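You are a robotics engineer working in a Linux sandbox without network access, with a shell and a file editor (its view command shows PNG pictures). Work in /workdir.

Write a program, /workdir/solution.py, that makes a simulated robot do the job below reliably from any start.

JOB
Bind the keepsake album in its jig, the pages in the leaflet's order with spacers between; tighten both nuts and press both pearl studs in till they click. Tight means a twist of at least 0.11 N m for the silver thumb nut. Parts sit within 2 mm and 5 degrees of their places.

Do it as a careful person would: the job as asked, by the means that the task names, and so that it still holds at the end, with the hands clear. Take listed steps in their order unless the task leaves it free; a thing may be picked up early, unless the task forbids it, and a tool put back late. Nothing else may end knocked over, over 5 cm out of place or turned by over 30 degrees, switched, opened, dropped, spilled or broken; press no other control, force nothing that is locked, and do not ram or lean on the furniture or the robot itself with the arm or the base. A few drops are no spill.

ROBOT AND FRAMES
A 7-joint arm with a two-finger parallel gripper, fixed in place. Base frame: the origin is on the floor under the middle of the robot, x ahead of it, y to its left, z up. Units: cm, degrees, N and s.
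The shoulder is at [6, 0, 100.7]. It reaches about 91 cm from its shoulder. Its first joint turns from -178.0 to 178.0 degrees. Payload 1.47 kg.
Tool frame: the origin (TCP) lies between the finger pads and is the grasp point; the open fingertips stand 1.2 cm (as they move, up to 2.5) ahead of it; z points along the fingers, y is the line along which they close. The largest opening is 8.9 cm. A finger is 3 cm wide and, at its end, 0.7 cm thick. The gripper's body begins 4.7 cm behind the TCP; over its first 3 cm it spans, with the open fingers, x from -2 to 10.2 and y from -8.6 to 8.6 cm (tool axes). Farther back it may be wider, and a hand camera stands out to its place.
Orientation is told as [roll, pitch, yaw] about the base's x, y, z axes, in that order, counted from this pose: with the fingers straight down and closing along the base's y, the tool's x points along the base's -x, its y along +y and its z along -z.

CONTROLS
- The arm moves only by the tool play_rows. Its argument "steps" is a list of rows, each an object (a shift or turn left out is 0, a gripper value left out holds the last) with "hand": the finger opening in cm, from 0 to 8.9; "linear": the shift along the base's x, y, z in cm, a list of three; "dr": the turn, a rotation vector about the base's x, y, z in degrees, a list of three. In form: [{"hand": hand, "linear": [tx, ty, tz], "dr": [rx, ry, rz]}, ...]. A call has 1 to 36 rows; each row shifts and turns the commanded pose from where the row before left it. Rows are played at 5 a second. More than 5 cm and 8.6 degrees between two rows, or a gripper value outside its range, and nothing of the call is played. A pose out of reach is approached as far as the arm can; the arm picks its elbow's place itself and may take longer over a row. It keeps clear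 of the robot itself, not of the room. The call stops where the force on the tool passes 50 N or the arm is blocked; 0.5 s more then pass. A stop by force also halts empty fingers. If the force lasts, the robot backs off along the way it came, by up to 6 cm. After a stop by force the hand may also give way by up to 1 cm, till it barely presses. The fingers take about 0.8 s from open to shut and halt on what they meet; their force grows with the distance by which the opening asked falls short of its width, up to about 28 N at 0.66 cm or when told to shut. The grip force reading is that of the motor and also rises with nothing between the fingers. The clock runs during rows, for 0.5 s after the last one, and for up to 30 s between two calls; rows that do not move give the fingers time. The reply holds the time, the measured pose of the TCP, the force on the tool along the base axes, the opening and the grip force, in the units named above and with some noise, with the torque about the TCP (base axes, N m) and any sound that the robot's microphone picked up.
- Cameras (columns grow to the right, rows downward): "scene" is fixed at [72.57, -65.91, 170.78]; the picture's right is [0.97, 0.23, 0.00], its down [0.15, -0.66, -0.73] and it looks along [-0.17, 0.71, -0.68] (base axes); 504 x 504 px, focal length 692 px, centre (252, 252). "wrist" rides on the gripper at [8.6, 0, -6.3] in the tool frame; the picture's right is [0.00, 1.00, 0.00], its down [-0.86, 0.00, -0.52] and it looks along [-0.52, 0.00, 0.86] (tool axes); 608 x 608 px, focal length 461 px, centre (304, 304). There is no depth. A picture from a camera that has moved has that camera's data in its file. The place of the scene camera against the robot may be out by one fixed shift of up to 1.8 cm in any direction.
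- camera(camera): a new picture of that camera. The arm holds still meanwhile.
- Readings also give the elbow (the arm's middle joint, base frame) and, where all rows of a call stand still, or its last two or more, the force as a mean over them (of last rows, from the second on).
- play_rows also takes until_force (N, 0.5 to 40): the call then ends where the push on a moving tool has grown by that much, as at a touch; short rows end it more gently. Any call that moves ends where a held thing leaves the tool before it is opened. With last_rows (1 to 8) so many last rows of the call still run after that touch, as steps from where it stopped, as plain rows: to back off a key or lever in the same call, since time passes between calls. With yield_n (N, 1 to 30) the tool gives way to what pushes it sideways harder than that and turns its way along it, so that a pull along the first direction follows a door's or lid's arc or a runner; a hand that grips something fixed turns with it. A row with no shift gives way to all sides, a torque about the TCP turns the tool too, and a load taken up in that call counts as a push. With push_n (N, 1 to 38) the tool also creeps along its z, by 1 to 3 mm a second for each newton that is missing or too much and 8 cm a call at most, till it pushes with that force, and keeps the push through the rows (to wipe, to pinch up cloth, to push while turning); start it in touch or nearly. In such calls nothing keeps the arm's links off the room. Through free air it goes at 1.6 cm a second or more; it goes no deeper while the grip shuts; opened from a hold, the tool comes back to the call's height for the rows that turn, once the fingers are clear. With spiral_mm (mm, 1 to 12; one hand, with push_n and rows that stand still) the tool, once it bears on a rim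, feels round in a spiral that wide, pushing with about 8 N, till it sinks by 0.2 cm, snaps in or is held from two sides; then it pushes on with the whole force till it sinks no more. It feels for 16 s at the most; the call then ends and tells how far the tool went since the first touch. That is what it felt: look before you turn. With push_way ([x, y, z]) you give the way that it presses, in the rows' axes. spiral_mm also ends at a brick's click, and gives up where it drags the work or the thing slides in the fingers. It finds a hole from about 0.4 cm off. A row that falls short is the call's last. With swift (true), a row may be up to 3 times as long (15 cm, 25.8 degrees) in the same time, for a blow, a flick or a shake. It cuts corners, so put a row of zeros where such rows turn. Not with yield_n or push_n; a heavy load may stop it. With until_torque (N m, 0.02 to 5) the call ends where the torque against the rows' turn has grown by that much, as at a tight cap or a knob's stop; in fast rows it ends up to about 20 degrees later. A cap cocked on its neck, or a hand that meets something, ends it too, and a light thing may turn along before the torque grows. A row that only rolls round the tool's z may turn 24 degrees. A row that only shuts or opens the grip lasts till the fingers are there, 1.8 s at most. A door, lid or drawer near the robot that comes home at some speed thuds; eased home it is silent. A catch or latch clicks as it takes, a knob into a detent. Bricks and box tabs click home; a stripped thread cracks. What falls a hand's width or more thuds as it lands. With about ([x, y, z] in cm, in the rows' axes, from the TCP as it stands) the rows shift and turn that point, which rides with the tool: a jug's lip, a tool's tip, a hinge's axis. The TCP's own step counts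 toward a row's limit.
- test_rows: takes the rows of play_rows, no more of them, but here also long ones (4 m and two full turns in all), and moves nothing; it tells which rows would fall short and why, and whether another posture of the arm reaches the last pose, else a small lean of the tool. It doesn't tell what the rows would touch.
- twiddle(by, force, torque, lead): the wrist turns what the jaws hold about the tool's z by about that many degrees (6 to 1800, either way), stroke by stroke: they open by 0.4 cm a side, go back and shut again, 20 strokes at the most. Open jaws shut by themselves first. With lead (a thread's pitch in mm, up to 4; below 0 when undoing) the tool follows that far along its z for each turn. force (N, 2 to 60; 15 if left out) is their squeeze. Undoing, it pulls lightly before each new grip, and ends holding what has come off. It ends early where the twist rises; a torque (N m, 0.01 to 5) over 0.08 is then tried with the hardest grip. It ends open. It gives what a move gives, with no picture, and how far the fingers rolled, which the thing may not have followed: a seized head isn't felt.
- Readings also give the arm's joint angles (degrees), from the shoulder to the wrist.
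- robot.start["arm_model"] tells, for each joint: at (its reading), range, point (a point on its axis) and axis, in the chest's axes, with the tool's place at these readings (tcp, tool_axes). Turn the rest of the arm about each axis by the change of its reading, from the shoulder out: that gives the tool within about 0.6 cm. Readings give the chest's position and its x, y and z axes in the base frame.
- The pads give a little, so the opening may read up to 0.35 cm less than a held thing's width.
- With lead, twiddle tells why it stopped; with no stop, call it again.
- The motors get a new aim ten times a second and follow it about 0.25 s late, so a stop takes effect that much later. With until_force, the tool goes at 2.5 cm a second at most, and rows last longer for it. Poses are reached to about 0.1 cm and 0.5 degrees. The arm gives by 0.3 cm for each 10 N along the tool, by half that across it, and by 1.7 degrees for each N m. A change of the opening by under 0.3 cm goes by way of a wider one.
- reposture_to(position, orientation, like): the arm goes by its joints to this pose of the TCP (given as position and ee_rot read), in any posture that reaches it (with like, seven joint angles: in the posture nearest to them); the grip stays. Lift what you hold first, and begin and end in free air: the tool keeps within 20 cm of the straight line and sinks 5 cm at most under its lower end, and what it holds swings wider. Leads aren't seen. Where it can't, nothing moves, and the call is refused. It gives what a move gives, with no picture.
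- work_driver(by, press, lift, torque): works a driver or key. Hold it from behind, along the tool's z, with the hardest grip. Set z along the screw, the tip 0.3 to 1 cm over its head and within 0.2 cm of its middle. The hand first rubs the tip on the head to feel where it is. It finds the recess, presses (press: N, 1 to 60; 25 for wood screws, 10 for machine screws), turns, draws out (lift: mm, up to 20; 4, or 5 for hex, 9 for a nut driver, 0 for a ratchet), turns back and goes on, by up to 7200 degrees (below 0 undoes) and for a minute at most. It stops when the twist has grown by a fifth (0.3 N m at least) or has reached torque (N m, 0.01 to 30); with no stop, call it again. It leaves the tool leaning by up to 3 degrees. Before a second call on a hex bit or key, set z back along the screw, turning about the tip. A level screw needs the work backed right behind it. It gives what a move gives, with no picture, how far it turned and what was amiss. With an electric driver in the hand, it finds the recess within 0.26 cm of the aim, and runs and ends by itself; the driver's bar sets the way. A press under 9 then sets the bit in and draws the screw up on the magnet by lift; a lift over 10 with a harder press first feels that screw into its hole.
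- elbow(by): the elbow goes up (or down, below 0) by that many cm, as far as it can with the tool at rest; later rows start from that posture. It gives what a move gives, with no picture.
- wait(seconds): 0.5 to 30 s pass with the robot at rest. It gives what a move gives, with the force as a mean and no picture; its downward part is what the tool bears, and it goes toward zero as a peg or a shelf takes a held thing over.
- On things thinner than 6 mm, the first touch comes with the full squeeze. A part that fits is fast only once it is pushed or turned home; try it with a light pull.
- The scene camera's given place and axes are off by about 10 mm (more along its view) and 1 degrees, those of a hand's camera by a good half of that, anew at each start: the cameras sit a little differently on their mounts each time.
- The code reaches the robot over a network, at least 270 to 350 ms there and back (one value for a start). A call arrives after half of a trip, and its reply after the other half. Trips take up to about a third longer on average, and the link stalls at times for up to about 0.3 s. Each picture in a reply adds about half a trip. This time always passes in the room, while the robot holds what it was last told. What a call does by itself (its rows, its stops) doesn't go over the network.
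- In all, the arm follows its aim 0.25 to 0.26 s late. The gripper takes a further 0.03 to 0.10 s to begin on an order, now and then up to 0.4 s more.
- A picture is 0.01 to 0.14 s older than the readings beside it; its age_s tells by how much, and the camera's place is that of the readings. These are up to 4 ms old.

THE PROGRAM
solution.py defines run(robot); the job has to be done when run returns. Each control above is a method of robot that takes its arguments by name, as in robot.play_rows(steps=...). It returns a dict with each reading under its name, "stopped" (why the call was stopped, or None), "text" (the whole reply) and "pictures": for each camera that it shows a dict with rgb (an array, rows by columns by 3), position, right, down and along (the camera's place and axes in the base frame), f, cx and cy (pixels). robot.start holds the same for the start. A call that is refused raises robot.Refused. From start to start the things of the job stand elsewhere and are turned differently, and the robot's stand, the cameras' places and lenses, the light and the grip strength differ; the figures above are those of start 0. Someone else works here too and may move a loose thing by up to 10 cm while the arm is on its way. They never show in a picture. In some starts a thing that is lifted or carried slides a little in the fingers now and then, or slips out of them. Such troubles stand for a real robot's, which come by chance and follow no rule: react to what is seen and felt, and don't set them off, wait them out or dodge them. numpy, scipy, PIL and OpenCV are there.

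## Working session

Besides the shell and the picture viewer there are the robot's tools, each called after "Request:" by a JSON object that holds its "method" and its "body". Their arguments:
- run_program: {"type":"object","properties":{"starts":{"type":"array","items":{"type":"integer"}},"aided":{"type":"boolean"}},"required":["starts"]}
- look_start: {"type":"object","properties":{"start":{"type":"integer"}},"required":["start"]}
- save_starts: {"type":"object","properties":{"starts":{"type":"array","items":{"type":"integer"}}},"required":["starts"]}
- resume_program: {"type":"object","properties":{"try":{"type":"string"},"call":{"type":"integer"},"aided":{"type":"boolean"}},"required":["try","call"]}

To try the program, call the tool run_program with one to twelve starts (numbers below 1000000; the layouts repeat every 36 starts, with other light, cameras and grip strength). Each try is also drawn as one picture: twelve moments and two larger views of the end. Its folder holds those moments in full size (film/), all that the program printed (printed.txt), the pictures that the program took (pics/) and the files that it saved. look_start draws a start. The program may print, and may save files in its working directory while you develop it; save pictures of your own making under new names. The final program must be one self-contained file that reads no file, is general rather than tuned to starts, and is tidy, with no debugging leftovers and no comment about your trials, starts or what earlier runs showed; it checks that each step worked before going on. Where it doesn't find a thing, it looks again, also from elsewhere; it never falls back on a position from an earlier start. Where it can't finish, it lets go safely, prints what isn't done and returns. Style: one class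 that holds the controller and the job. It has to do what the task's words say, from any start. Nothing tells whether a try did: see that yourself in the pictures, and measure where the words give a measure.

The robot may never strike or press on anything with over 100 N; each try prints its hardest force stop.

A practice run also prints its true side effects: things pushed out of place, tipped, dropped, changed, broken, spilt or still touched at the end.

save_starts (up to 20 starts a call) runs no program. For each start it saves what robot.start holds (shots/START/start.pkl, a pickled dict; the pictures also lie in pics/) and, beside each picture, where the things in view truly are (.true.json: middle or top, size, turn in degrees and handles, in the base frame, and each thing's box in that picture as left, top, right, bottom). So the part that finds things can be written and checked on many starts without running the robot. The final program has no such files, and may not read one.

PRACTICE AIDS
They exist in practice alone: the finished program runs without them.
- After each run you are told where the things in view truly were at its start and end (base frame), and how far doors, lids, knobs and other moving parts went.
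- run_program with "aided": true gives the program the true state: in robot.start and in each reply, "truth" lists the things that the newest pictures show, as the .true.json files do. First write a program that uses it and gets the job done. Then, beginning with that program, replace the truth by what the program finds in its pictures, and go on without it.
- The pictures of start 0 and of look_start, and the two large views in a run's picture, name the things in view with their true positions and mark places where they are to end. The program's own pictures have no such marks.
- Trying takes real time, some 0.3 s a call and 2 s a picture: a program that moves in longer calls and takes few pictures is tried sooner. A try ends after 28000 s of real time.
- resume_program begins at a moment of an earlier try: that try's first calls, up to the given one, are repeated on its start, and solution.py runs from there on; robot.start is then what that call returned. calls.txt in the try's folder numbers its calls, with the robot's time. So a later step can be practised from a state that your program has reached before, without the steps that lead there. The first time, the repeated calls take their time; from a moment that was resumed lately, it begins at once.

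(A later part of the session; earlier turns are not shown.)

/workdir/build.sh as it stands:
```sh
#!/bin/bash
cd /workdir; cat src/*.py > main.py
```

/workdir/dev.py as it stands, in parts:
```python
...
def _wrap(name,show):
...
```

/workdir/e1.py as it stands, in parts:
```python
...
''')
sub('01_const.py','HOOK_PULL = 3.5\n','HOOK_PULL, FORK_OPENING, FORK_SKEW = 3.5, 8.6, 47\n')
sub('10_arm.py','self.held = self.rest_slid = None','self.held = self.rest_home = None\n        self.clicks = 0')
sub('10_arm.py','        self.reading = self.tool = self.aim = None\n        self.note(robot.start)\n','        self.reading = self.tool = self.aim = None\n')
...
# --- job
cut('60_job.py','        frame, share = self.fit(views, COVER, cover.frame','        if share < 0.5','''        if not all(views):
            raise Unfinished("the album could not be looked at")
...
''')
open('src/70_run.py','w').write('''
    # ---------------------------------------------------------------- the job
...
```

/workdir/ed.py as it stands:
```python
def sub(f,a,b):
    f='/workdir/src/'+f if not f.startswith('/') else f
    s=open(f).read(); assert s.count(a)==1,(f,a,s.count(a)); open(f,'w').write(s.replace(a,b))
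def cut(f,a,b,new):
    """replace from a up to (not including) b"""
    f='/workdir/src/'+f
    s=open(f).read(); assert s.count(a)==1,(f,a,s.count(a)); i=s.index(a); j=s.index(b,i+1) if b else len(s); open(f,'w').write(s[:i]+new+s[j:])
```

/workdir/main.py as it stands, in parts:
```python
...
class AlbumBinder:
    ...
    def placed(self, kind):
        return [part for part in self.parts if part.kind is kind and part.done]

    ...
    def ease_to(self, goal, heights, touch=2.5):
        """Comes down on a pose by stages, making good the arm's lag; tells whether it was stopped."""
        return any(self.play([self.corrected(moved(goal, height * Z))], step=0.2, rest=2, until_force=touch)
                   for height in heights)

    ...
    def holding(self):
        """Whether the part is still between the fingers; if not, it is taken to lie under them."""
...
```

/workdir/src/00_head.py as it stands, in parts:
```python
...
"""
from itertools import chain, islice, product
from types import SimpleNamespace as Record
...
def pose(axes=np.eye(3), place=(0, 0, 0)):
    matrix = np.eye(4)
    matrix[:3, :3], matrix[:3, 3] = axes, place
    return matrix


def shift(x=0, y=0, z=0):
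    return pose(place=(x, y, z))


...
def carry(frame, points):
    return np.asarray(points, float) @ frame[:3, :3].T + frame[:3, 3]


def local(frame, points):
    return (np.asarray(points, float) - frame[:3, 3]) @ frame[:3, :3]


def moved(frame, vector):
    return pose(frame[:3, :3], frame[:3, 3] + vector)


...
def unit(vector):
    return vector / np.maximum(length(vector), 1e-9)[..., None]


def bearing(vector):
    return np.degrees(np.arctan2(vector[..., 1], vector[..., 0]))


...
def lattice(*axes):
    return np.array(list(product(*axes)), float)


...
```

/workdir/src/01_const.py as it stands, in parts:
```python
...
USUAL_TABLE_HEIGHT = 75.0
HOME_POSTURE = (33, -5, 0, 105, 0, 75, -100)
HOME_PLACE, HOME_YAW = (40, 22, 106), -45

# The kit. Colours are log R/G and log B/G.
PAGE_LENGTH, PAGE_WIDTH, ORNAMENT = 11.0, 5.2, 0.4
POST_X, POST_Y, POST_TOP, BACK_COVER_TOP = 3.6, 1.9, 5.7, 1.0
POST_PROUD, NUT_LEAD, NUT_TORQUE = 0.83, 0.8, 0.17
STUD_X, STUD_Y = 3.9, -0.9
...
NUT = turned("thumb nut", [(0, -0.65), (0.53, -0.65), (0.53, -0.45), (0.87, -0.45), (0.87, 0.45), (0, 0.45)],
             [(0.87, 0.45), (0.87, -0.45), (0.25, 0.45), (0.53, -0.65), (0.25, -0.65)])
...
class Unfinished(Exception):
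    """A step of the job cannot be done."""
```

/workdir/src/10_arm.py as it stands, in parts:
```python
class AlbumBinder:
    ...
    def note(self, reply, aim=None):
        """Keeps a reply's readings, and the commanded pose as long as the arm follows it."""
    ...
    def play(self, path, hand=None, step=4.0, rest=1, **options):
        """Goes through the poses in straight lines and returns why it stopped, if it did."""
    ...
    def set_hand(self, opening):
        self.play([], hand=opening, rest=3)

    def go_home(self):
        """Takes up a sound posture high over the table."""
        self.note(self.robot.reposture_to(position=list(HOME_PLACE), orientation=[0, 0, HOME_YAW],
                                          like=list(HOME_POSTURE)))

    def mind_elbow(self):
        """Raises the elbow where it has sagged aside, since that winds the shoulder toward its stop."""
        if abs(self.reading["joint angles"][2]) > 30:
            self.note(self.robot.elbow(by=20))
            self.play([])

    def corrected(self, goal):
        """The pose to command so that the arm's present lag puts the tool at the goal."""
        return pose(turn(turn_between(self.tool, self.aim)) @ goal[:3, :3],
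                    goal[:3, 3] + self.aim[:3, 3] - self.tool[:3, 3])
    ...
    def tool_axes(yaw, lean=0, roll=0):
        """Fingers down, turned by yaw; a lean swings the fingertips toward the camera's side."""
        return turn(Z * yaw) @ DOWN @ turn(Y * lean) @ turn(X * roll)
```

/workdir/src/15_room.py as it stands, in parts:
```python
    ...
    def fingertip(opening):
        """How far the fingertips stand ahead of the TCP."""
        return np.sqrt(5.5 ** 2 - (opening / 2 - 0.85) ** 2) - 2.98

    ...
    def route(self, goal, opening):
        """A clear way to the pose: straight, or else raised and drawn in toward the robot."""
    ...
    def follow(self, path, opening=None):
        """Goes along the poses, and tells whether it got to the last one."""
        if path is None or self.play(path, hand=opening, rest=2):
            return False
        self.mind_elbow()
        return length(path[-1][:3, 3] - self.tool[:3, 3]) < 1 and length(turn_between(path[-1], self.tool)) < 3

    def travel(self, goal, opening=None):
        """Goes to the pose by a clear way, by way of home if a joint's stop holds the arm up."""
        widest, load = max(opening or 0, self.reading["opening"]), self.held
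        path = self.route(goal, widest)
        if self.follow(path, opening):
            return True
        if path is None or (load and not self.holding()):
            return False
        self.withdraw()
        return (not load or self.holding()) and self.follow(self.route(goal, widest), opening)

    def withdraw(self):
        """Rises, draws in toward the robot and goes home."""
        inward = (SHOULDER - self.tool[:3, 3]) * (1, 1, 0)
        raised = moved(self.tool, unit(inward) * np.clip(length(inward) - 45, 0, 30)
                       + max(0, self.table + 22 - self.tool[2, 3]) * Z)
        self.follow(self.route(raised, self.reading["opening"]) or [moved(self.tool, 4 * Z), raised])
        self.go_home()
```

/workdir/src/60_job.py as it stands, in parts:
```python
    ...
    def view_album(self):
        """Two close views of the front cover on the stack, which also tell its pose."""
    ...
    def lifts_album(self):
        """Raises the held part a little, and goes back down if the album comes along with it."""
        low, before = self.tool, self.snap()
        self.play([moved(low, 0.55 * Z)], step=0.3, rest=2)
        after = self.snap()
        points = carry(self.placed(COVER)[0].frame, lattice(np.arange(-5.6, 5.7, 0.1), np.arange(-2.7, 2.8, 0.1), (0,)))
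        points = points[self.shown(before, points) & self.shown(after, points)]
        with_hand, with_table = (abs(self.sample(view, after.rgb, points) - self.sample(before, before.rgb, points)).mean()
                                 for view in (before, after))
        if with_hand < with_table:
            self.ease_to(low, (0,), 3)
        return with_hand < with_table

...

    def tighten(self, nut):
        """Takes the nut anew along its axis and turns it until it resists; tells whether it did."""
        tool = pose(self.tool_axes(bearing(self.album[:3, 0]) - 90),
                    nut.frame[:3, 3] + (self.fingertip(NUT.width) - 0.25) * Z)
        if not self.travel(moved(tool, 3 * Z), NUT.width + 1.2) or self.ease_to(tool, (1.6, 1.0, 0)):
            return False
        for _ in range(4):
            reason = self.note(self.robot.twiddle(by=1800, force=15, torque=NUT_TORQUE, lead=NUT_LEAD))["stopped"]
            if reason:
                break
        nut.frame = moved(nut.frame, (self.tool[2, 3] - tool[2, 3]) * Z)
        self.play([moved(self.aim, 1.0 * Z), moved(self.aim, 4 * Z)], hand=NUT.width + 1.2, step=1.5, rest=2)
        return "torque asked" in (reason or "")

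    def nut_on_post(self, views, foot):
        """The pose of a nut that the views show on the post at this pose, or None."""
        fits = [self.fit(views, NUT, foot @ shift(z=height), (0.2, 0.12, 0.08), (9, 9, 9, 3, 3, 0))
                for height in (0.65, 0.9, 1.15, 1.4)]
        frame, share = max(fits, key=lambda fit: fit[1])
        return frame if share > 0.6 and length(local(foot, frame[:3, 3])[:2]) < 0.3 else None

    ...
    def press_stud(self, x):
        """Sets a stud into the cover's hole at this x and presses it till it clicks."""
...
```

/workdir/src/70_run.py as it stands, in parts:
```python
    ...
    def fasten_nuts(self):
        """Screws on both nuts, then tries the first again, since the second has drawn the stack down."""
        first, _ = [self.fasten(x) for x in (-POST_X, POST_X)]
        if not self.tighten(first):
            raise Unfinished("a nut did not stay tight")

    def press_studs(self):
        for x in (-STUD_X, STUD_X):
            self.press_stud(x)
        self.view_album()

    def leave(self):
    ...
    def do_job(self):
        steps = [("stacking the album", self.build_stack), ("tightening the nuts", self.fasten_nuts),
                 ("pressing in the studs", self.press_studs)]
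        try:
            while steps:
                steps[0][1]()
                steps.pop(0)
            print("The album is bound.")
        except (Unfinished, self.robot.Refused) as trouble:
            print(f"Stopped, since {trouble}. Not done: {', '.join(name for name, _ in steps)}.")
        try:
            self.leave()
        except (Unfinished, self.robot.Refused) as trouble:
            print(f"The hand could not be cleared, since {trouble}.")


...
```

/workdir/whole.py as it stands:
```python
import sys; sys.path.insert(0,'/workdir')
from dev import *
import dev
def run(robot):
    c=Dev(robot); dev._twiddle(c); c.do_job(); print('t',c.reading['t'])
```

```bash
cd /workdir && python - <<'EOF'
from ed import *
cut('10_arm.py','    def go_home(self','    def mind_elbow(self','''    def go_home(self):
        """Takes up a sound posture high over the table, if need be by way of the arm held out straight."""
        for way in ([HOME], [STRAIGHT, HOME], [{**STRAIGHT, "like": self.reading["joint angles"]}, STRAIGHT, HOME]):
            with suppress(self.robot.Refused):
                for posture in way:
                    self.note(self.robot.reposture_to(**posture))
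                return

    def twisted(self):
        """Whether the shoulder or the wrist has flipped over, which leaves little room to their stops."""
        joints = self.reading["joint angles"]
        return abs(joints[2]) > 110 or joints[5] < -20

''')
cut('01_const.py','HOME_POSTURE','\n# The kit','''HOME = {"position": [40, 22, 106], "orientation": [0, 0, -45], "like": [33, -5, 0, 105, 0, 75, -100]}
STRAIGHT = {"position": [58, 34, 122], "orientation": [70, 0, -57], "like": [33, 0, 0, 110, 0, 0, -90]}
''')
sub('00_head.py','from itertools import','from contextlib import suppress\nfrom itertools import')
cut('15_room.py','    def travel(self','    def withdraw(self','''    def travel(self, goal, opening=None):
        """Goes to the pose by a clear way, by way of home if the arm is twisted or is held up."""
        widest, load = max(opening or 0, self.reading["opening"]), self.held
        path = self.route(goal, widest)
        if path is None:
            return False
        if not (self.twisted() and len(path) > 2) and self.follow(path, opening):
            return True
        if load and not self.holding():
            return False
        self.withdraw()
        return (not load or self.holding()) and self.follow(self.route(goal, widest), opening)

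''')
sub('60_job.py','self.play([moved(low, 0.55 * Z)], step=0.3, rest=2)','self.play([moved(self.aim, 0.32 * Z)], step=0.2, rest=2)')
cut('60_job.py','    def tighten(self','    def nut_on_post(self','''    def straddle(self, nut):
        """Sets the open fingers on both sides of a nut on its post; tells whether it could."""
        tool = pose(self.tool_axes(bearing(self.album[:3, 0]) - 90),
                    nut.frame[:3, 3] + (self.fingertip(NUT.width) - 0.25) * Z)
        return self.travel(moved(tool, 3 * Z), NUT.width + 1.2) and not self.ease_to(tool, (1.6, 1.0, 0))

    def leave_nut(self):
        self.set_hand(NUT.width + 1.2)
        self.play([moved(self.aim, 1.0 * Z), moved(self.aim, 4 * Z)], step=1.5, rest=2)

    def tighten(self, nut):
        """Takes the nut anew along its axis and turns it until it resists; tells whether it did."""
        if not self.straddle(nut):
            return False
        start = self.tool
        for _ in range(4):
            reason = self.note(self.robot.twiddle(by=1800, force=15, torque=NUT_TORQUE, lead=NUT_LEAD))["stopped"]
            if reason:
                break
        nut.frame = moved(nut.frame, (self.tool[2, 3] - start[2, 3]) * Z)
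        self.leave_nut()
        return "torque asked" in (reason or "")

    def seat_album(self, nut):
        """Draws the bound album off the jig's rim by a nut, if one of its edges stands too high."""
        for _ in range(4):
            cover = self.view_album()[1]
            edges = lattice((-PAGE_LENGTH / 2, PAGE_LENGTH / 2), (-PAGE_WIDTH / 2, PAGE_WIDTH / 2), (0,))
            excess = carry(cover, edges)[:, 2] - self.table - np.tile((FORE_EDGE_TOP, SPINE_TOP), 2)
            if excess.max() < 0.26:
                return
            nut.frame = cover @ shift(np.sign(local(cover, nut.frame[:3, 3])[0]) * POST_X, POST_Y, 0.65)
            if self.straddle(nut):
                self.set_hand(NUT.width - 0.5)
                way = unit(self.album[:3, :3] @ (-excess @ np.sign(edges)))
                self.play([moved(self.aim, 0.35 * way)], step=0.1, rest=2, until_force=4)
                self.leave_nut()
        raise Unfinished("the album does not lie flat in its jig")

''')
sub('01_const.py','POST_PROUD, NUT_LEAD','SPINE_TOP, FORE_EDGE_TOP = 4.79, 5.07\nPOST_PROUD, NUT_LEAD')
sub('70_run.py','''            raise Unfinished("a nut did not stay tight")
''','''            raise Unfinished("a nut did not stay tight")
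        self.seat_album(first)
''')
EOF
./build.sh; python -c "import main"; cat > t26.py <<'EOF'
import re,glob,sys,numpy as np
for r in sorted(glob.glob(f'runs/{sys.argv[1]}_start*')):
    out=[];n=0
    for l in open(r+'/steps.txt'):
        if 'tighten: True' in l: n+=1
        m=re.search(r'view_album: \[(.*?)\] yaw (\S+) tilt \[(.*?)\]',l)
        if m and n>=3:
            z=float(m.group(1).split()[2]); tx,ty=np.radians([float(x) for x in m.group(3).split()])
            out.append((round(z+2.6*tx+5.5*abs(ty),2),round(z-2.6*tx+5.5*abs(ty),2)))
    print(r[5:],' '.join(f'{a:.2f}/{b:.2f}' for a,b in out[:6]))
EOF
python t26.py 035; python t26.py 037
```

```text
035_start1 4.78/5.14 4.82/5.16 4.76/5.12
035_start10 4.77/5.05 4.73/5.03 4.74/5.06
035_start18 
035_start2 
035_start25 4.98/5.02 4.91/4.93 4.94/4.97
035_start26 4.81/5.07 4.84/5.10 4.81/5.07 4.86/5.08
035_start28 
035_start3 
035_start30 4.83/5.13 4.79/5.09 4.78/5.10
035_start35 
035_start4 4.81/5.17 4.78/5.12 4.83/5.19
035_start8 4.69/5.03 4.69/5.03 4.78/5.12 4.72/5.06 4.74/5.06
037_start108 4.76/5.06 4.79/5.09 4.73/5.03
037_start110 4.82/5.12 4.79/5.11 4.80/5.10
037_start111 4.81/5.08 4.73/5.01 4.80/5.08
037_start113 4.94/5.22 4.84/5.14 4.89/5.19 4.82/5.15
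037_start114 
037_start115 4.77/5.11 4.78/5.12 4.80/5.12
037_start117 5.18/5.12 5.10/5.02 5.16/5.08
037_start119 4.80/5.12 4.89/5.19 4.80/5.12
037_start122 4.82/5.11 4.80/5.11 4.86/5.15 4.78/5.08 4.75/5.04 4.87/5.16
037_start124 4.78/5.06 4.75/5.03 4.81/5.09 4.73/5.03 4.84/5.12
037_start136 4.75/5.07 4.76/5.08 4.77/5.09
037_start139 4.75/5.09 4.76/5.08
```

```bash
cd /workdir && python - <<'EOF'
from ed import *
sub('70_run.py','''        self.seat_album(first)
''','')
sub('70_run.py','''            self.press_stud(x)
        self.view_album()
''','''            self.press_stud(x)
''')
sub('70_run.py','''("pressing in the studs", self.press_studs)]''','''("pressing in the studs", self.press_studs), ("seating the album in its jig", self.seat_album)]''')
sub('60_job.py','''    def seat_album(self, nut):
        """Draws the bound album off the jig's rim by a nut, if one of its edges stands too high."""
''','''    def seat_album(self):
        """Draws the bound album off the jig's rim by a nut, if one of its edges stands too high."""
        nut = self.placed(NUT)[0]
''')
sub('60_job.py','''            nut.frame = cover @ shift(np.sign(local(cover, nut.frame[:3, 3])[0]) * POST_X, POST_Y, 0.65)
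''','''            nut.frame = cover @ shift(np.sign(local(cover, nut.frame[:3, 3])[0]) * POST_X, POST_Y, 0.65)
''')
s=open('dev.py').read()
if 'go_home' not in s:
    open('dev.py','a').write('''_wrap('go_home',lambda s,r:f"{np.round(s.reading['joint angles'])}")
_wrap('seat_album',lambda s,r:'done')
_wrap('leave_nut',lambda s,r:None)
''')
EOF
./build.sh; python -c "import main"; cp whole.py solution.py
```

```text
(no output)
```

Request:
{"method": "run_program", "body": {"starts": [156,157,159,161,162,163,164,165,166,167,168,171], "aided": true}}

```text
start 156: the program ran to its end; ended at 1566 s after 576 calls; force stops 0; side effects: none; picture: runs/039_start156/film.png
truly, at the start (base frame, cm): spacer strip middle [27.2, 23.4, 75.8], turned -45.0 degrees; pink page middle [69.2, -3.5, 75.9], turned -42.0 degrees; spacer strip middle [30.0, 26.2, 75.8], turned -45.0 degrees; yellow page middle [64.4, 11.6, 75.9], turned -42.0 degrees; spacer strip middle [32.9, 29.1, 75.8], turned -45.0 degrees; green page middle [63.7, -9.7, 75.9], turned -42.0 degrees; spacer strip middle [35.7, 31.9, 75.8], turned -45.0 degrees; blue page middle [59.0, 5.5, 75.9], turned -42.0 degrees; spacer strip middle [38.5, 34.7, 75.8], turned -45.0 degrees; purple page middle [53.6, -0.6, 75.9], turned -42.0 degrees; spacer strip middle [41.4, 37.6, 75.8], turned -45.0 degrees; front cover middle [82.4, 1.1, 75.4], turned 6.0 degrees; silver thumb nut middle [42.8, 8.1, 74.5], turned -50.0 degrees; pearl stud middle [21.6, 22.9, 74.8], turned -150.0 degrees; silver thumb nut middle [25.0, 42.4, 74.5], turned 26.0 degrees; pearl stud middle [19.5, 26.8, 74.8], turned -96.0 degrees
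truly, at the end (base frame, cm): spacer strip middle [50.1, 23.0, 75.2], turned -45.0 degrees; pink page middle [48.8, 21.6, 75.7], turned -45.0 degrees; yellow page middle [48.8, 21.6, 76.3], turned -45.0 degrees; green page middle [48.8, 21.7, 76.9], turned -45.0 degrees; blue page middle [48.8, 21.7, 77.6], turned -45.0 degrees; spacer strip middle [50.1, 23.0, 77.6], turned -45.0 degrees; purple page middle [48.8, 21.7, 78.2], turned -45.0 degrees; front cover middle [48.8, 21.7, 78.7], turned -45.0 degrees; silver thumb nut middle [47.6, 25.5, 79.4], turned 148.0 degrees; pearl stud middle [45.4, 23.8, 79.4], turned -120.0 degrees; silver thumb nut middle [52.7, 20.4, 79.4], turned -91.0 degrees; pearl stud middle [51.0, 18.3, 79.4], turned -91.0 degrees; back cover middle [48.8, 21.6, 77.2], turned -45.0 degrees; spacer rest middle [32.1, 32.7, 74.8], turned -45.0 degrees; album leaflet middle [63.1, 35.6, 87.3], turned -45.0 degrees; page rest middle [64.1, 1.0, 74.8], turned -42.0 degrees
The album is bound.
t 1566.0

start 157: the program ran to its end; ended at 1355 s after 503 calls; force stops 0; side effects: none; picture: runs/039_start157/film.png
truly, at the start (base frame, cm): spacer strip middle [30.8, 34.0, 75.8], turned -45.0 degrees; pink page middle [73.8, 3.7, 75.9], turned -45.0 degrees; spacer strip middle [33.6, 36.8, 75.8], turned -45.0 degrees; yellow page middle [70.1, 19.1, 75.9], turned -45.0 degrees; spacer strip middle [36.4, 39.7, 75.8], turned -45.0 degrees; green page middle [68.0, -2.1, 75.9], turned -45.0 degrees; spacer strip middle [39.2, 42.5, 75.8], turned -45.0 degrees; blue page middle [64.3, 13.3, 75.9], turned -45.0 degrees; spacer strip middle [42.1, 45.3, 75.8], turned -45.0 degrees; purple page middle [58.4, 7.6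, 75.9], turned -45.0 degrees; spacer strip middle [44.9, 48.2, 75.8], turned -45.0 degrees; front cover middle [85.0, 15.8, 74.6], turned -118.0 degrees; silver thumb nut middle [50.5, 17.7, 74.5], turned -66.0 degrees; pearl stud middle [22.1, 37.6, 74.8], turned 132.0 degrees; silver thumb nut middle [41.9, 22.6, 74.5], turned 2.0 degrees; pearl stud middle [19.1, 43.7, 74.8], turned 88.0 degrees
truly, at the end (base frame, cm): pink page middle [52.3, 32.2, 75.7], turned -45.0 degrees; yellow page middle [52.4, 32.2, 76.3], turned -45.0 degrees; green page middle [52.3, 32.2, 77.0], turned -45.0 degrees; blue page middle [52.3, 32.2, 77.6], turned -45.0 degrees; spacer strip middle [53.6, 33.5, 77.7], turned -45.0 degrees; purple page middle [52.3, 32.2, 78.2], turned -45.0 degrees; front cover middle [52.3, 32.2, 78.7], turned -45.0 degrees; silver thumb nut middle [56.2, 31.0, 79.5], turned -157.0 degrees; pearl stud middle [48.9, 34.3, 79.3], turned 131.0 degrees; silver thumb nut middle [51.1, 36.1, 79.5], turned -67.0 degrees; pearl stud middle [54.4, 28.8, 79.3], turned 88.0 degrees; back cover middle [52.3, 32.2, 77.2], turned -45.0 degrees; spacer rest middle [35.6, 43.3, 74.8], turned -45.0 degrees; album leaflet middle [68.6, 44.3, 87.3], turned -45.0 degrees; page rest middle [69.0, 8.5, 74.8], turned -45.0 degrees
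The album is bound.
t 1354.7

start 159: the program ran to its end; ended at 1435 s after 515 calls; force stops 0; side effects: none; picture: runs/039_start159/film.png
truly, at the start (base frame, cm): spacer strip middle [31.7, 15.3, 75.8], turned -45.0 degrees; pink page middle [74.1, -10.5, 75.9], turned -43.0 degrees; spacer strip middle [34.6, 18.2, 75.8], turned -45.0 degrees; yellow page middle [69.8, 4.8, 75.9], turned -43.0 degrees; spacer strip middle [37.4, 21.0, 75.8], turned -45.0 degrees; green page middle [68.5, -16.5, 75.9], turned -43.0 degrees; spacer strip middle [40.2, 23.8, 75.8], turned -45.0 degrees; blue page middle [64.2, -1.2, 75.9], turned -43.0 degrees; spacer strip middle [43.0, 26.6, 75.8], turned -45.0 degrees; purple page middle [58.6, -7.2, 75.9], turned -43.0 degrees; spacer strip middle [45.9, 29.5, 75.8], turned -45.0 degrees; front cover middle [86.4, -3.3, 75.3], turned -175.0 degrees; silver thumb nut middle [48.4, 9.0, 74.5], turned -28.0 degrees; pearl stud middle [53.1, 24.8, 74.8], turned 44.0 degrees; silver thumb nut middle [53.1, 2.6, 74.5], turned 130.0 degrees; pearl stud middle [26.3, 32.0, 74.8], turned 34.0 degrees
truly, at the end (base frame, cm): pink page middle [55.8, 14.6, 75.7], turned -45.0 degrees; yellow page middle [55.9, 14.6, 76.3], turned -45.0 degrees; green page middle [55.9, 14.6, 76.9], turned -45.0 degrees; blue page middle [55.9, 14.6, 77.6], turned -45.0 degrees; purple page middle [55.9, 14.6, 78.2], turned -45.0 degrees; front cover middle [55.9, 14.6, 78.7], turned -45.0 degrees; silver thumb nut middle [54.7, 18.4, 79.4], turned -159.0 degrees; pearl stud middle [58.0, 11.3, 79.4], turned -17.0 degrees; silver thumb nut middle [59.8, 13.4, 79.4], turned 14.0 degrees; pearl stud middle [52.5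, 16.8, 79.4], turned 63.0 degrees; spacer rest middle [36.6, 24.6, 74.8], turned -45.0 degrees; back cover middle [55.9, 14.6, 77.2], turned -45.0 degrees; album leaflet middle [71.7, 26.9, 87.3], turned -45.0 degrees
The album is bound.
t 1435.1

start 161: the program ran to its end; ended at 1771 s after 627 calls; force stops 0; side effects: none; picture: runs/039_start161/film.png
truly, at the start (base frame, cm): spacer strip middle [31.2, 17.4, 75.8], turned -52.0 degrees; pink page middle [77.9, -12.4, 75.9], turned -50.0 degrees; spacer strip middle [34.3, 19.8, 75.8], turned -52.0 degrees; yellow page middle [70.9, 5.4, 75.9], turned -45.0 degrees; spacer strip middle [37.5, 22.3, 75.8], turned -52.0 degrees; green page middle [68.7, -15.8, 75.9], turned -45.0 degrees; spacer strip middle [40.6, 24.8, 75.8], turned -52.0 degrees; blue page middle [65.0, -0.3, 75.9], turned -45.0 degrees; spacer strip middle [43.7, 27.3, 75.8], turned -52.0 degrees; purple page middle [59.2, -6.1, 75.9], turned -45.0 degrees; spacer strip middle [46.9, 29.8, 75.8], turned -52.0 degrees; front cover middle [86.3, -0.8, 74.7], turned -170.0 degrees; silver thumb nut middle [49.9, 2.2, 74.5], turned -146.0 degrees; pearl stud middle [47.9, 8.2, 74.8], turned 168.0 degrees; silver thumb nut middle [56.9, 21.4, 74.5], turned -174.0 degrees; pearl stud middle [44.8, 14.7, 74.8], turned 161.0 degrees
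truly, at the end (base frame, cm): spacer strip middle [57.2, 15.9, 76.4], turned 135.0 degrees; pink page middle [55.9, 14.5, 75.7], turned -45.0 degrees; spacer strip middle [57.2, 15.9, 75.2], turned 135.0 degrees; yellow page middle [55.9, 14.6, 76.3], turned -45.0 degrees; spacer strip middle [57.2, 15.9, 75.8], turned 136.0 degrees; green page middle [55.9, 14.6, 77.0], turned -45.0 degrees; spacer strip middle [57.2, 15.9, 77.0], turned 135.0 degrees; blue page middle [55.9, 14.6, 77.6], turned -45.0 degrees; spacer strip middle [57.2, 15.9, 77.6], turned 135.0 degrees; purple page middle [55.9, 14.6, 78.2], turned -45.0 degrees; spacer strip middle [57.2, 15.9, 78.2], turned 135.0 degrees; front cover middle [55.9, 14.6, 78.7], turned -45.0 degrees; silver thumb nut middle [54.7, 18.4, 79.4], turned 138.0 degrees; pearl stud middle [47.9, 8.2, 74.8], turned 168.0 degrees; silver thumb nut middle [56.9, 21.4, 74.5], turned -174.0 degrees; pearl stud middle [44.8, 14.7, 74.8], turned 161.0 degrees
Stopped, since a thumb nut could not be picked up. Not done: tightening the nuts, pressing in the studs, seating the album in its jig.
t 1770.6

start 162: the program ran to its end; ended at 1384 s after 489 calls; force stops 0; side effects: none; picture: runs/039_start162/film.png
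truly, at the start (base frame, cm): spacer strip middle [35.6, 34.9, 75.8], turned -40.0 degrees; pink page middle [74.1, 11.3, 75.9], turned -49.0 degrees; spacer strip middle [38.2, 38.0, 75.8], turned -40.0 degrees; yellow page middle [71.3, 26.9, 75.9], turned -49.0 degrees; spacer strip middle [40.8, 41.0, 75.8], turned -40.0 degrees; green page middle [67.9, 5.9, 75.9], turned -49.0 degrees; spacer strip middle [43.3, 44.1, 75.8], turned -40.0 degrees; blue page middle [65.1, 21.5, 75.9], turned -49.0 degrees; spacer strip middle [45.9, 47.2, 75.8], turned -40.0 degrees; purple page middle [59.0, 16.1, 75.9], turned -49.0 degrees; spacer strip middle [48.5, 50.2, 75.8], turned -40.0 degrees; front cover middle [85.0, 14.2, 75.8], turned 108.0 degrees; silver thumb nut middle [23.4, 44.6, 74.5], turned -28.0 degrees; pearl stud middle [49.2, 28.8, 74.8], turned 36.0 degrees; silver thumb nut middle [30.4, 51.6, 74.5], turned 158.0 degrees; pearl stud middle [26.6, 49.6, 74.8], turned 40.0 degrees
truly, at the end (base frame, cm): pink page middle [55.8, 35.9, 75.7], turned -45.0 degrees; yellow page middle [55.8, 35.9, 76.3], turned -45.0 degrees; green page middle [55.8, 35.9, 76.9], turned -45.0 degrees; blue page middle [55.8, 35.9, 77.6], turned -45.0 degrees; purple page middle [55.8, 35.9, 78.2], turned -45.0 degrees; front cover middle [55.8, 35.9, 78.7], turned -46.0 degrees; silver thumb nut middle [54.7, 39.8, 79.4], turned -155.0 degrees; pearl stud middle [52.5, 38.1, 79.4], turned 64.0 degrees; silver thumb nut middle [59.7, 34.7, 79.4], turned 25.0 degrees; pearl stud middle [57.9, 32.5, 79.4], turned 38.0 degrees; back cover middle [55.9, 35.9, 77.2], turned -45.0 degrees; spacer rest middle [39.7, 44.6, 74.8], turned -40.0 degrees; page rest middle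 [69.5, 16.4, 74.8], turned -49.0 degrees
The album is bound.
t 1384.0

start 163: the program ran to its end; ended at 1375 s after 476 calls; force stops 0; side effects: none; picture: runs/039_start163/film.png
truly, at the start (base frame, cm): spacer strip middle [34.3, 23.4, 75.8], turned -45.0 degrees; pink page middle [75.5, -5.2, 75.9], turned -49.0 degrees; spacer strip middle [37.1, 26.2, 75.8], turned -45.0 degrees; yellow page middle [72.6, 10.4, 75.9], turned -49.0 degrees; spacer strip middle [39.9, 29.1, 75.8], turned -45.0 degrees; green page middle [69.3, -10.6, 75.9], turned -49.0 degrees; spacer strip middle [42.8, 31.9, 75.8], turned -45.0 degrees; blue page middle [66.5, 5.0, 75.9], turned -49.0 degrees; spacer strip middle [45.6, 34.7, 75.8], turned -45.0 degrees; purple page middle [60.3, -0.4, 75.9], turned -49.0 degrees; spacer strip middle [48.4, 37.6, 75.8], turned -45.0 degrees; front cover middle [89.8, -2.9, 75.2], turned -44.0 degrees; silver thumb nut middle [36.2, 45.2, 74.5], turned 113.0 degrees; pearl stud middle [45.1, 18.8, 74.8], turned -137.0 degrees; silver thumb nut middle [48.1, 11.8, 74.5], turned 80.0 degrees; pearl stud middle [49.3, 47.5, 74.8], turned 136.0 degrees
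truly, at the end (base frame, cm): pink page middle [55.9, 21.6, 75.7], turned -45.0 degrees; spacer strip middle [57.2, 23.0, 75.8], turned -45.0 degrees; yellow page middle [55.9, 21.7, 76.3], turned -45.0 degrees; green page middle [55.8, 21.7, 76.9], turned -45.0 degrees; spacer strip middle [57.1, 23.0, 77.0], turned -45.0 degrees; blue page middle [55.8, 21.7, 77.6], turned -45.0 degrees; spacer strip middle [57.1, 23.0, 77.6], turned -45.0 degrees; purple page middle [55.8, 21.7, 78.2], turned -45.0 degrees; spacer strip middle [57.2, 23.1, 78.2], turned -45.0 degrees; front cover middle [55.8, 21.7, 78.7], turned -45.0 degrees; silver thumb nut middle [59.7, 20.5, 79.4], turned -27.0 degrees; pearl stud middle [52.5, 23.9, 79.4], turned -168.0 degrees; silver thumb nut middle [54.6, 25.5, 79.4], turned -54.0 degrees; pearl stud middle [58.0, 18.3, 79.4], turned 70.0 degrees; spacer rest middle [39.2, 32.7, 74.8], turned -45.0 degrees; back cover middle [55.8, 21.7, 77.2], turned -45.0 degrees
The album is bound.
t 1374.5

start 164: the program ran to its end; ended at 1387 s after 506 calls; force stops 0; side effects: none; picture: runs/039_start164/film.png
truly, at the start (base frame, cm): spacer strip middle [37.1, 25.5, 75.8], turned -45.0 degrees; pink page middle [78.6, -2.1, 75.9], turned -50.0 degrees; spacer strip middle [39.9, 28.3, 75.8], turned -45.0 degrees; yellow page middle [76.1, 13.6, 75.9], turned -50.0 degrees; spacer strip middle [42.7, 31.2, 75.8], turned -45.0 degrees; green page middle [72.3, -7.3, 75.9], turned -50.0 degrees; spacer strip middle [45.6, 34.0, 75.8], turned -45.0 degrees; blue page middle [68.8, 10.7, 75.7], turned -52.0 degrees; spacer strip middle [48.4, 36.8, 75.8], turned -45.0 degrees; purple page middle [63.6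, 3.1, 75.9], turned -50.0 degrees; spacer strip middle [51.2, 39.6, 75.8], turned -45.0 degrees; front cover middle [86.1, 5.0, 75.0], turned -136.0 degrees; silver thumb nut middle [57.9, 13.0, 74.5], turned -111.0 degrees; pearl stud middle [27.0, 34.2, 74.8], turned -33.0 degrees; silver thumb nut middle [24.4, 36.3, 74.5], turned 171.0 degrees; pearl stud middle [54.5, 15.4, 74.8], turned 139.0 degrees
truly, at the end (base frame, cm): spacer strip middle [60.7, 26.6, 75.2], turned -45.0 degrees; pink page middle [59.4, 25.2, 75.7], turned -44.0 degrees; spacer strip middle [60.7, 26.5, 75.8], turned -45.0 degrees; yellow page middle [59.4, 25.2, 76.3], turned -45.0 degrees; green page middle [59.3, 25.2, 76.9], turned -45.0 degrees; spacer strip middle [60.7, 26.5, 77.0], turned -45.0 degrees; blue page middle [59.4, 25.2, 77.6], turned -45.0 degrees; spacer strip middle [60.7, 26.5, 77.6], turned -45.0 degrees; purple page middle [59.4, 25.3, 78.2], turned -45.0 degrees; spacer strip middle [60.7, 26.6, 78.2], turned -45.0 degrees; front cover middle [59.4, 25.3, 78.7], turned -45.0 degrees; silver thumb nut middle [63.3, 24.0, 79.4], turned 109.0 degrees; pearl stud middle [56.0, 27.4, 79.4], turned 57.0 degrees; silver thumb nut middle [58.2, 29.1, 79.4], turned 55.0 degrees; pearl stud middle [61.5, 21.9, 79.4], turned 109.0 degrees; spacer rest middle [42.0, 34.8, 74.8], turned -45.0 degrees
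The album is bound.
t 1386.8

start 165: the program ran to its end; ended at 1322 s after 494 calls; force stops 0; side effects: none; picture: runs/039_start165/film.png
truly, at the start (base frame, cm): spacer strip middle [34.3, 37.5, 75.8], turned -45.0 degrees; pink page middle [75.3, 8.4, 75.9], turned -50.0 degrees; spacer strip middle [37.1, 40.4, 75.8], turned -45.0 degrees; yellow page middle [72.9, 24.1, 75.9], turned -50.0 degrees; spacer strip middle [40.0, 43.2, 75.8], turned -45.0 degrees; green page middle [69.0, 3.1, 75.9], turned -50.0 degrees; spacer strip middle [42.8, 46.0, 75.8], turned -45.0 degrees; blue page middle [66.6, 18.8, 75.9], turned -50.0 degrees; spacer strip middle [45.6, 48.9, 75.8], turned -45.0 degrees; purple page middle [60.3, 13.6, 75.9], turned -50.0 degrees; spacer strip middle [48.4, 51.7, 75.8], turned -45.0 degrees; front cover middle [81.6, 13.6, 75.8], turned -50.0 degrees; silver thumb nut middle [24.0, 47.4, 74.5], turned -33.0 degrees; pearl stud middle [52.8, 29.1, 74.8], turned 58.0 degrees; silver thumb nut middle [24.7, 42.6, 74.5], turned -138.0 degrees; pearl stud middle [49.3, 24.3, 74.8], turned 65.0 degrees
truly, at the end (base frame, cm): pink page middle [55.9, 35.8, 75.7], turned -45.0 degrees; yellow page middle [55.9, 35.8, 76.3], turned -46.0 degrees; green page middle [55.9, 35.8, 76.9], turned -45.0 degrees; blue page middle [55.8, 35.8, 77.6], turned -46.0 degrees; purple page middle [55.8, 35.8, 78.2], turned -46.0 degrees; front cover middle [55.8, 35.9, 78.7], turned -46.0 degrees; silver thumb nut middle [59.7, 34.6, 79.4], turned -153.0 degrees; pearl stud middle [57.9, 32.5, 79.4], turned 28.0 degrees; silver thumb nut middle [54.7, 39.7, 79.4], turned 100.0 degrees; pearl stud middle [52.5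, 38.1, 79.4], turned 33.0 degrees; back cover middle [55.8, 35.8, 77.2], turned -45.0 degrees; spacer rest middle [39.2, 46.8, 74.8], turned -45.0 degrees; page rest middle [71.0, 13.6, 74.8], turned -50.0 degrees
The album is bound.
t 1321.8

start 166: the program ran to its end; ended at 1881 s after 703 calls; force stops 0; side effects: none; picture: runs/039_start166/film.png
truly, at the start (base frame, cm): spacer strip middle [30.3, 33.2, 75.8], turned -47.0 degrees; pink page middle [69.9, 5.9, 75.9], turned -44.0 degrees; spacer strip middle [33.2, 35.9, 75.8], turned -47.0 degrees; yellow page middle [65.8, 21.3, 75.9], turned -44.0 degrees; spacer strip middle [36.2, 38.6, 75.8], turned -47.0 degrees; green page middle [64.2, 0.0, 75.9], turned -44.0 degrees; spacer strip middle [39.1, 41.3, 75.8], turned -47.0 degrees; blue page middle [60.1, 15.4, 75.9], turned -44.0 degrees; spacer strip middle [42.0, 44.1, 75.8], turned -47.0 degrees; purple page middle [51.2, 9.6, 75.7], turned 145.0 degrees; spacer strip middle [44.9, 46.8, 75.8], turned -47.0 degrees; front cover middle [78.9, 7.3, 75.6], turned 135.0 degrees; silver thumb nut middle [43.7, 18.9, 74.5], turned 172.0 degrees; pearl stud middle [62.1, 30.0, 74.8], turned -119.0 degrees; silver thumb nut middle [22.9, 46.8, 74.5], turned -72.0 degrees; pearl stud middle [45.0, 30.3, 74.8], turned -66.0 degrees
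truly, at the end (base frame, cm): pink page middle [52.3, 32.3, 75.7], turned -45.0 degrees; yellow page middle [52.3, 32.3, 76.3], turned -44.0 degrees; green page middle [52.3, 32.3, 76.9], turned -45.0 degrees; blue page middle [52.3, 32.3, 77.6], turned -45.0 degrees; purple page middle [52.3, 32.4, 78.2], turned -45.0 degrees; front cover middle [52.3, 32.4, 78.7], turned -45.0 degrees; silver thumb nut middle [51.1, 36.2, 79.4], turned 23.0 degrees; pearl stud middle [54.4, 29.0, 79.4], turned 166.0 degrees; silver thumb nut middle [56.2, 31.1, 79.4], turned -173.0 degrees; pearl stud middle [48.9, 34.5, 79.4], turned -35.0 degrees; back cover middle [52.3, 32.3, 77.2], turned -45.0 degrees; spacer rest middle [35.5, 42.3, 74.8], turned -47.0 degrees; page rest middle [65.0, 10.7, 74.8], turned -44.0 degrees; album leaflet middle [70.3, 42.0, 87.3], turned -44.0 degrees
The album is bound.
t 1880.4

start 167: the program ran to its end; ended at 1292 s after 452 calls; force stops 0; side effects: none; picture: runs/039_start167/film.png
truly, at the start (base frame, cm): spacer strip middle [37.8, 34.0, 75.8], turned -45.0 degrees; pink page middle [77.6, 6.5, 75.9], turned -52.0 degrees; spacer strip middle [40.7, 36.8, 75.8], turned -45.0 degrees; yellow page middle [75.6, 22.2, 75.9], turned -52.0 degrees; spacer strip middle [43.5, 39.7, 75.8], turned -45.0 degrees; green page middle [71.1, 1.4, 75.9], turned -52.0 degrees; spacer strip middle [46.3, 42.5, 75.8], turned -45.0 degrees; blue page middle [69.1, 17.1, 75.9], turned -52.0 degrees; spacer strip middle [49.1, 45.3, 75.8], turned -45.0 degrees; purple page middle [62.7, 12.1, 75.9], turned -52.0 degrees; spacer strip middle [52.0, 48.2, 75.8], turned -45.0 degrees; front cover middle [88.2, 15.3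, 75.1], turned 178.0 degrees; silver thumb nut middle [39.2, 56.2, 74.5], turned 147.0 degrees; pearl stud middle [47.1, 27.7, 74.8], turned 18.0 degrees; silver thumb nut middle [33.2, 49.6, 74.5], turned -38.0 degrees; pearl stud middle [50.8, 23.4, 74.8], turned 81.0 degrees
truly, at the end (base frame, cm): pink page middle [59.4, 32.2, 75.7], turned -45.0 degrees; yellow page middle [59.4, 32.2, 76.3], turned -45.0 degrees; green page middle [59.4, 32.2, 76.9], turned -45.0 degrees; blue page middle [59.4, 32.2, 77.6], turned -45.0 degrees; purple page middle [59.4, 32.2, 78.2], turned -45.0 degrees; front cover middle [59.4, 32.3, 78.7], turned -46.0 degrees; silver thumb nut middle [63.3, 31.0, 79.4], turned 149.0 degrees; pearl stud middle [56.0, 34.4, 79.4], turned 48.0 degrees; silver thumb nut middle [58.2, 36.1, 79.4], turned -160.0 degrees; pearl stud middle [61.5, 28.9, 79.4], turned 51.0 degrees; back cover middle [59.4, 32.2, 77.2], turned -45.0 degrees; spacer rest middle [42.7, 43.3, 74.8], turned -45.0 degrees
The album is bound.
t 1292.2

start 168: the program ran to its end; ended at 1634 s after 566 calls; force stops 0; side effects: none; picture: runs/039_start168/film.png
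truly, at the start (base frame, cm): spacer strip middle [34.7, 37.0, 75.8], turned -36.0 degrees; pink page middle [73.5, 10.7, 75.9], turned -44.0 degrees; spacer strip middle [37.1, 40.2, 75.8], turned -36.0 degrees; yellow page middle [73.2, 23.8, 75.9], turned 147.0 degrees; spacer strip middle [39.4, 43.5, 75.8], turned -36.0 degrees; green page middle [67.8, 4.8, 75.9], turned -44.0 degrees; spacer strip middle [41.8, 46.7, 75.8], turned -36.0 degrees; blue page middle [63.7, 20.1, 75.9], turned -44.0 degrees; spacer strip middle [44.1, 50.0, 75.8], turned -36.0 degrees; purple page middle [56.4, 13.4, 75.9], turned 160.0 degrees; spacer strip middle [46.5, 53.2, 75.8], turned -36.0 degrees; front cover middle [85.5, 20.0, 75.1], turned -126.0 degrees; silver thumb nut middle [47.3, 29.2, 74.5], turned 177.0 degrees; pearl stud middle [46.9, 36.9, 74.8], turned -142.0 degrees; silver thumb nut middle [42.0, 30.5, 74.5], turned -162.0 degrees; pearl stud middle [58.3, 43.2, 74.8], turned 76.0 degrees
truly, at the end (base frame, cm): pink page middle [55.9, 35.8, 75.7], turned -45.0 degrees; yellow page middle [55.9, 35.8, 76.3], turned -45.0 degrees; green page middle [55.9, 35.8, 76.9], turned -45.0 degrees; blue page middle [55.9, 35.8, 77.6], turned -45.0 degrees; purple page middle [55.9, 35.8, 78.2], turned -46.0 degrees; front cover middle [55.9, 35.8, 78.7], turned -45.0 degrees; silver thumb nut middle [59.8, 34.6, 79.4], turned 41.0 degrees; pearl stud middle [52.5, 38.0, 79.4], turned -127.0 degrees; silver thumb nut middle [54.7, 39.7, 79.4], turned 115.0 degrees; pearl stud middle [58.0, 32.5, 79.4], turned -15.0 degrees; back cover middle [55.9, 35.8, 77.2], turned -45.0 degrees; spacer rest middle [38.1, 46.9, 74.8], turned -36.0 degrees; page rest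 middle [68.6, 15.4, 74.8], turned -44.0 degrees
The album is bound.
t 1633.9

start 171: the program ran to its end; ended at 1398 s after 494 calls; force stops 0; side effects: none; picture: runs/039_start171/film.png
truly, at the start (base frame, cm): spacer strip middle [26.3, 31.5, 75.8], turned -48.0 degrees; pink page middle [69.4, 2.4, 75.9], turned -45.0 degrees; spacer strip middle [29.3, 34.2, 75.8], turned -48.0 degrees; yellow page middle [65.4, 17.7, 75.9], turned -45.0 degrees; spacer strip middle [32.2, 36.9, 75.8], turned -48.0 degrees; green page middle [63.6, -3.5, 75.9], turned -45.0 degrees; spacer strip middle [35.2, 39.5, 75.8], turned -48.0 degrees; blue page middle [59.7, 11.9, 75.9], turned -45.0 degrees; spacer strip middle [38.2, 42.2, 75.8], turned -48.0 degrees; purple page middle [50.6, 7.7, 75.8], turned 141.0 degrees; spacer strip middle [41.2, 44.9, 75.8], turned -48.0 degrees; front cover middle [80.2, 9.4, 75.4], turned -135.0 degrees; silver thumb nut middle [44.9, 20.5, 74.5], turned 175.0 degrees; pearl stud middle [39.2, 24.8, 74.8], turned 120.0 degrees; silver thumb nut middle [43.7, 14.2, 74.5], turned 34.0 degrees; pearl stud middle [24.6, 51.1, 74.8], turned -158.0 degrees
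truly, at the end (base frame, cm): pink page middle [48.8, 28.7, 75.7], turned -44.0 degrees; yellow page middle [48.8, 28.7, 76.3], turned -45.0 degrees; green page middle [48.8, 28.7, 76.9], turned -45.0 degrees; blue page middle [48.8, 28.7, 77.6], turned -45.0 degrees; purple page middle [48.8, 28.7, 78.2], turned -45.0 degrees; front cover middle [48.7, 28.8, 78.7], turned -45.0 degrees; silver thumb nut middle [52.7, 27.5, 79.4], turned 50.0 degrees; pearl stud middle [45.4, 30.9, 79.4], turned 150.0 degrees; silver thumb nut middle [47.5, 32.6, 79.4], turned -126.0 degrees; pearl stud middle [50.9, 25.4, 79.4], turned -156.0 degrees; back cover middle [48.8, 28.7, 77.2], turned -45.0 degrees; spacer rest middle [31.6, 40.5, 74.8], turned -48.0 degrees; album leaflet middle [65.0, 40.7, 87.3], turned -45.0 degrees; page rest middle [64.6, 7.2, 74.8], turned -45.0 degrees
The album is bound.
t 1398.3
```

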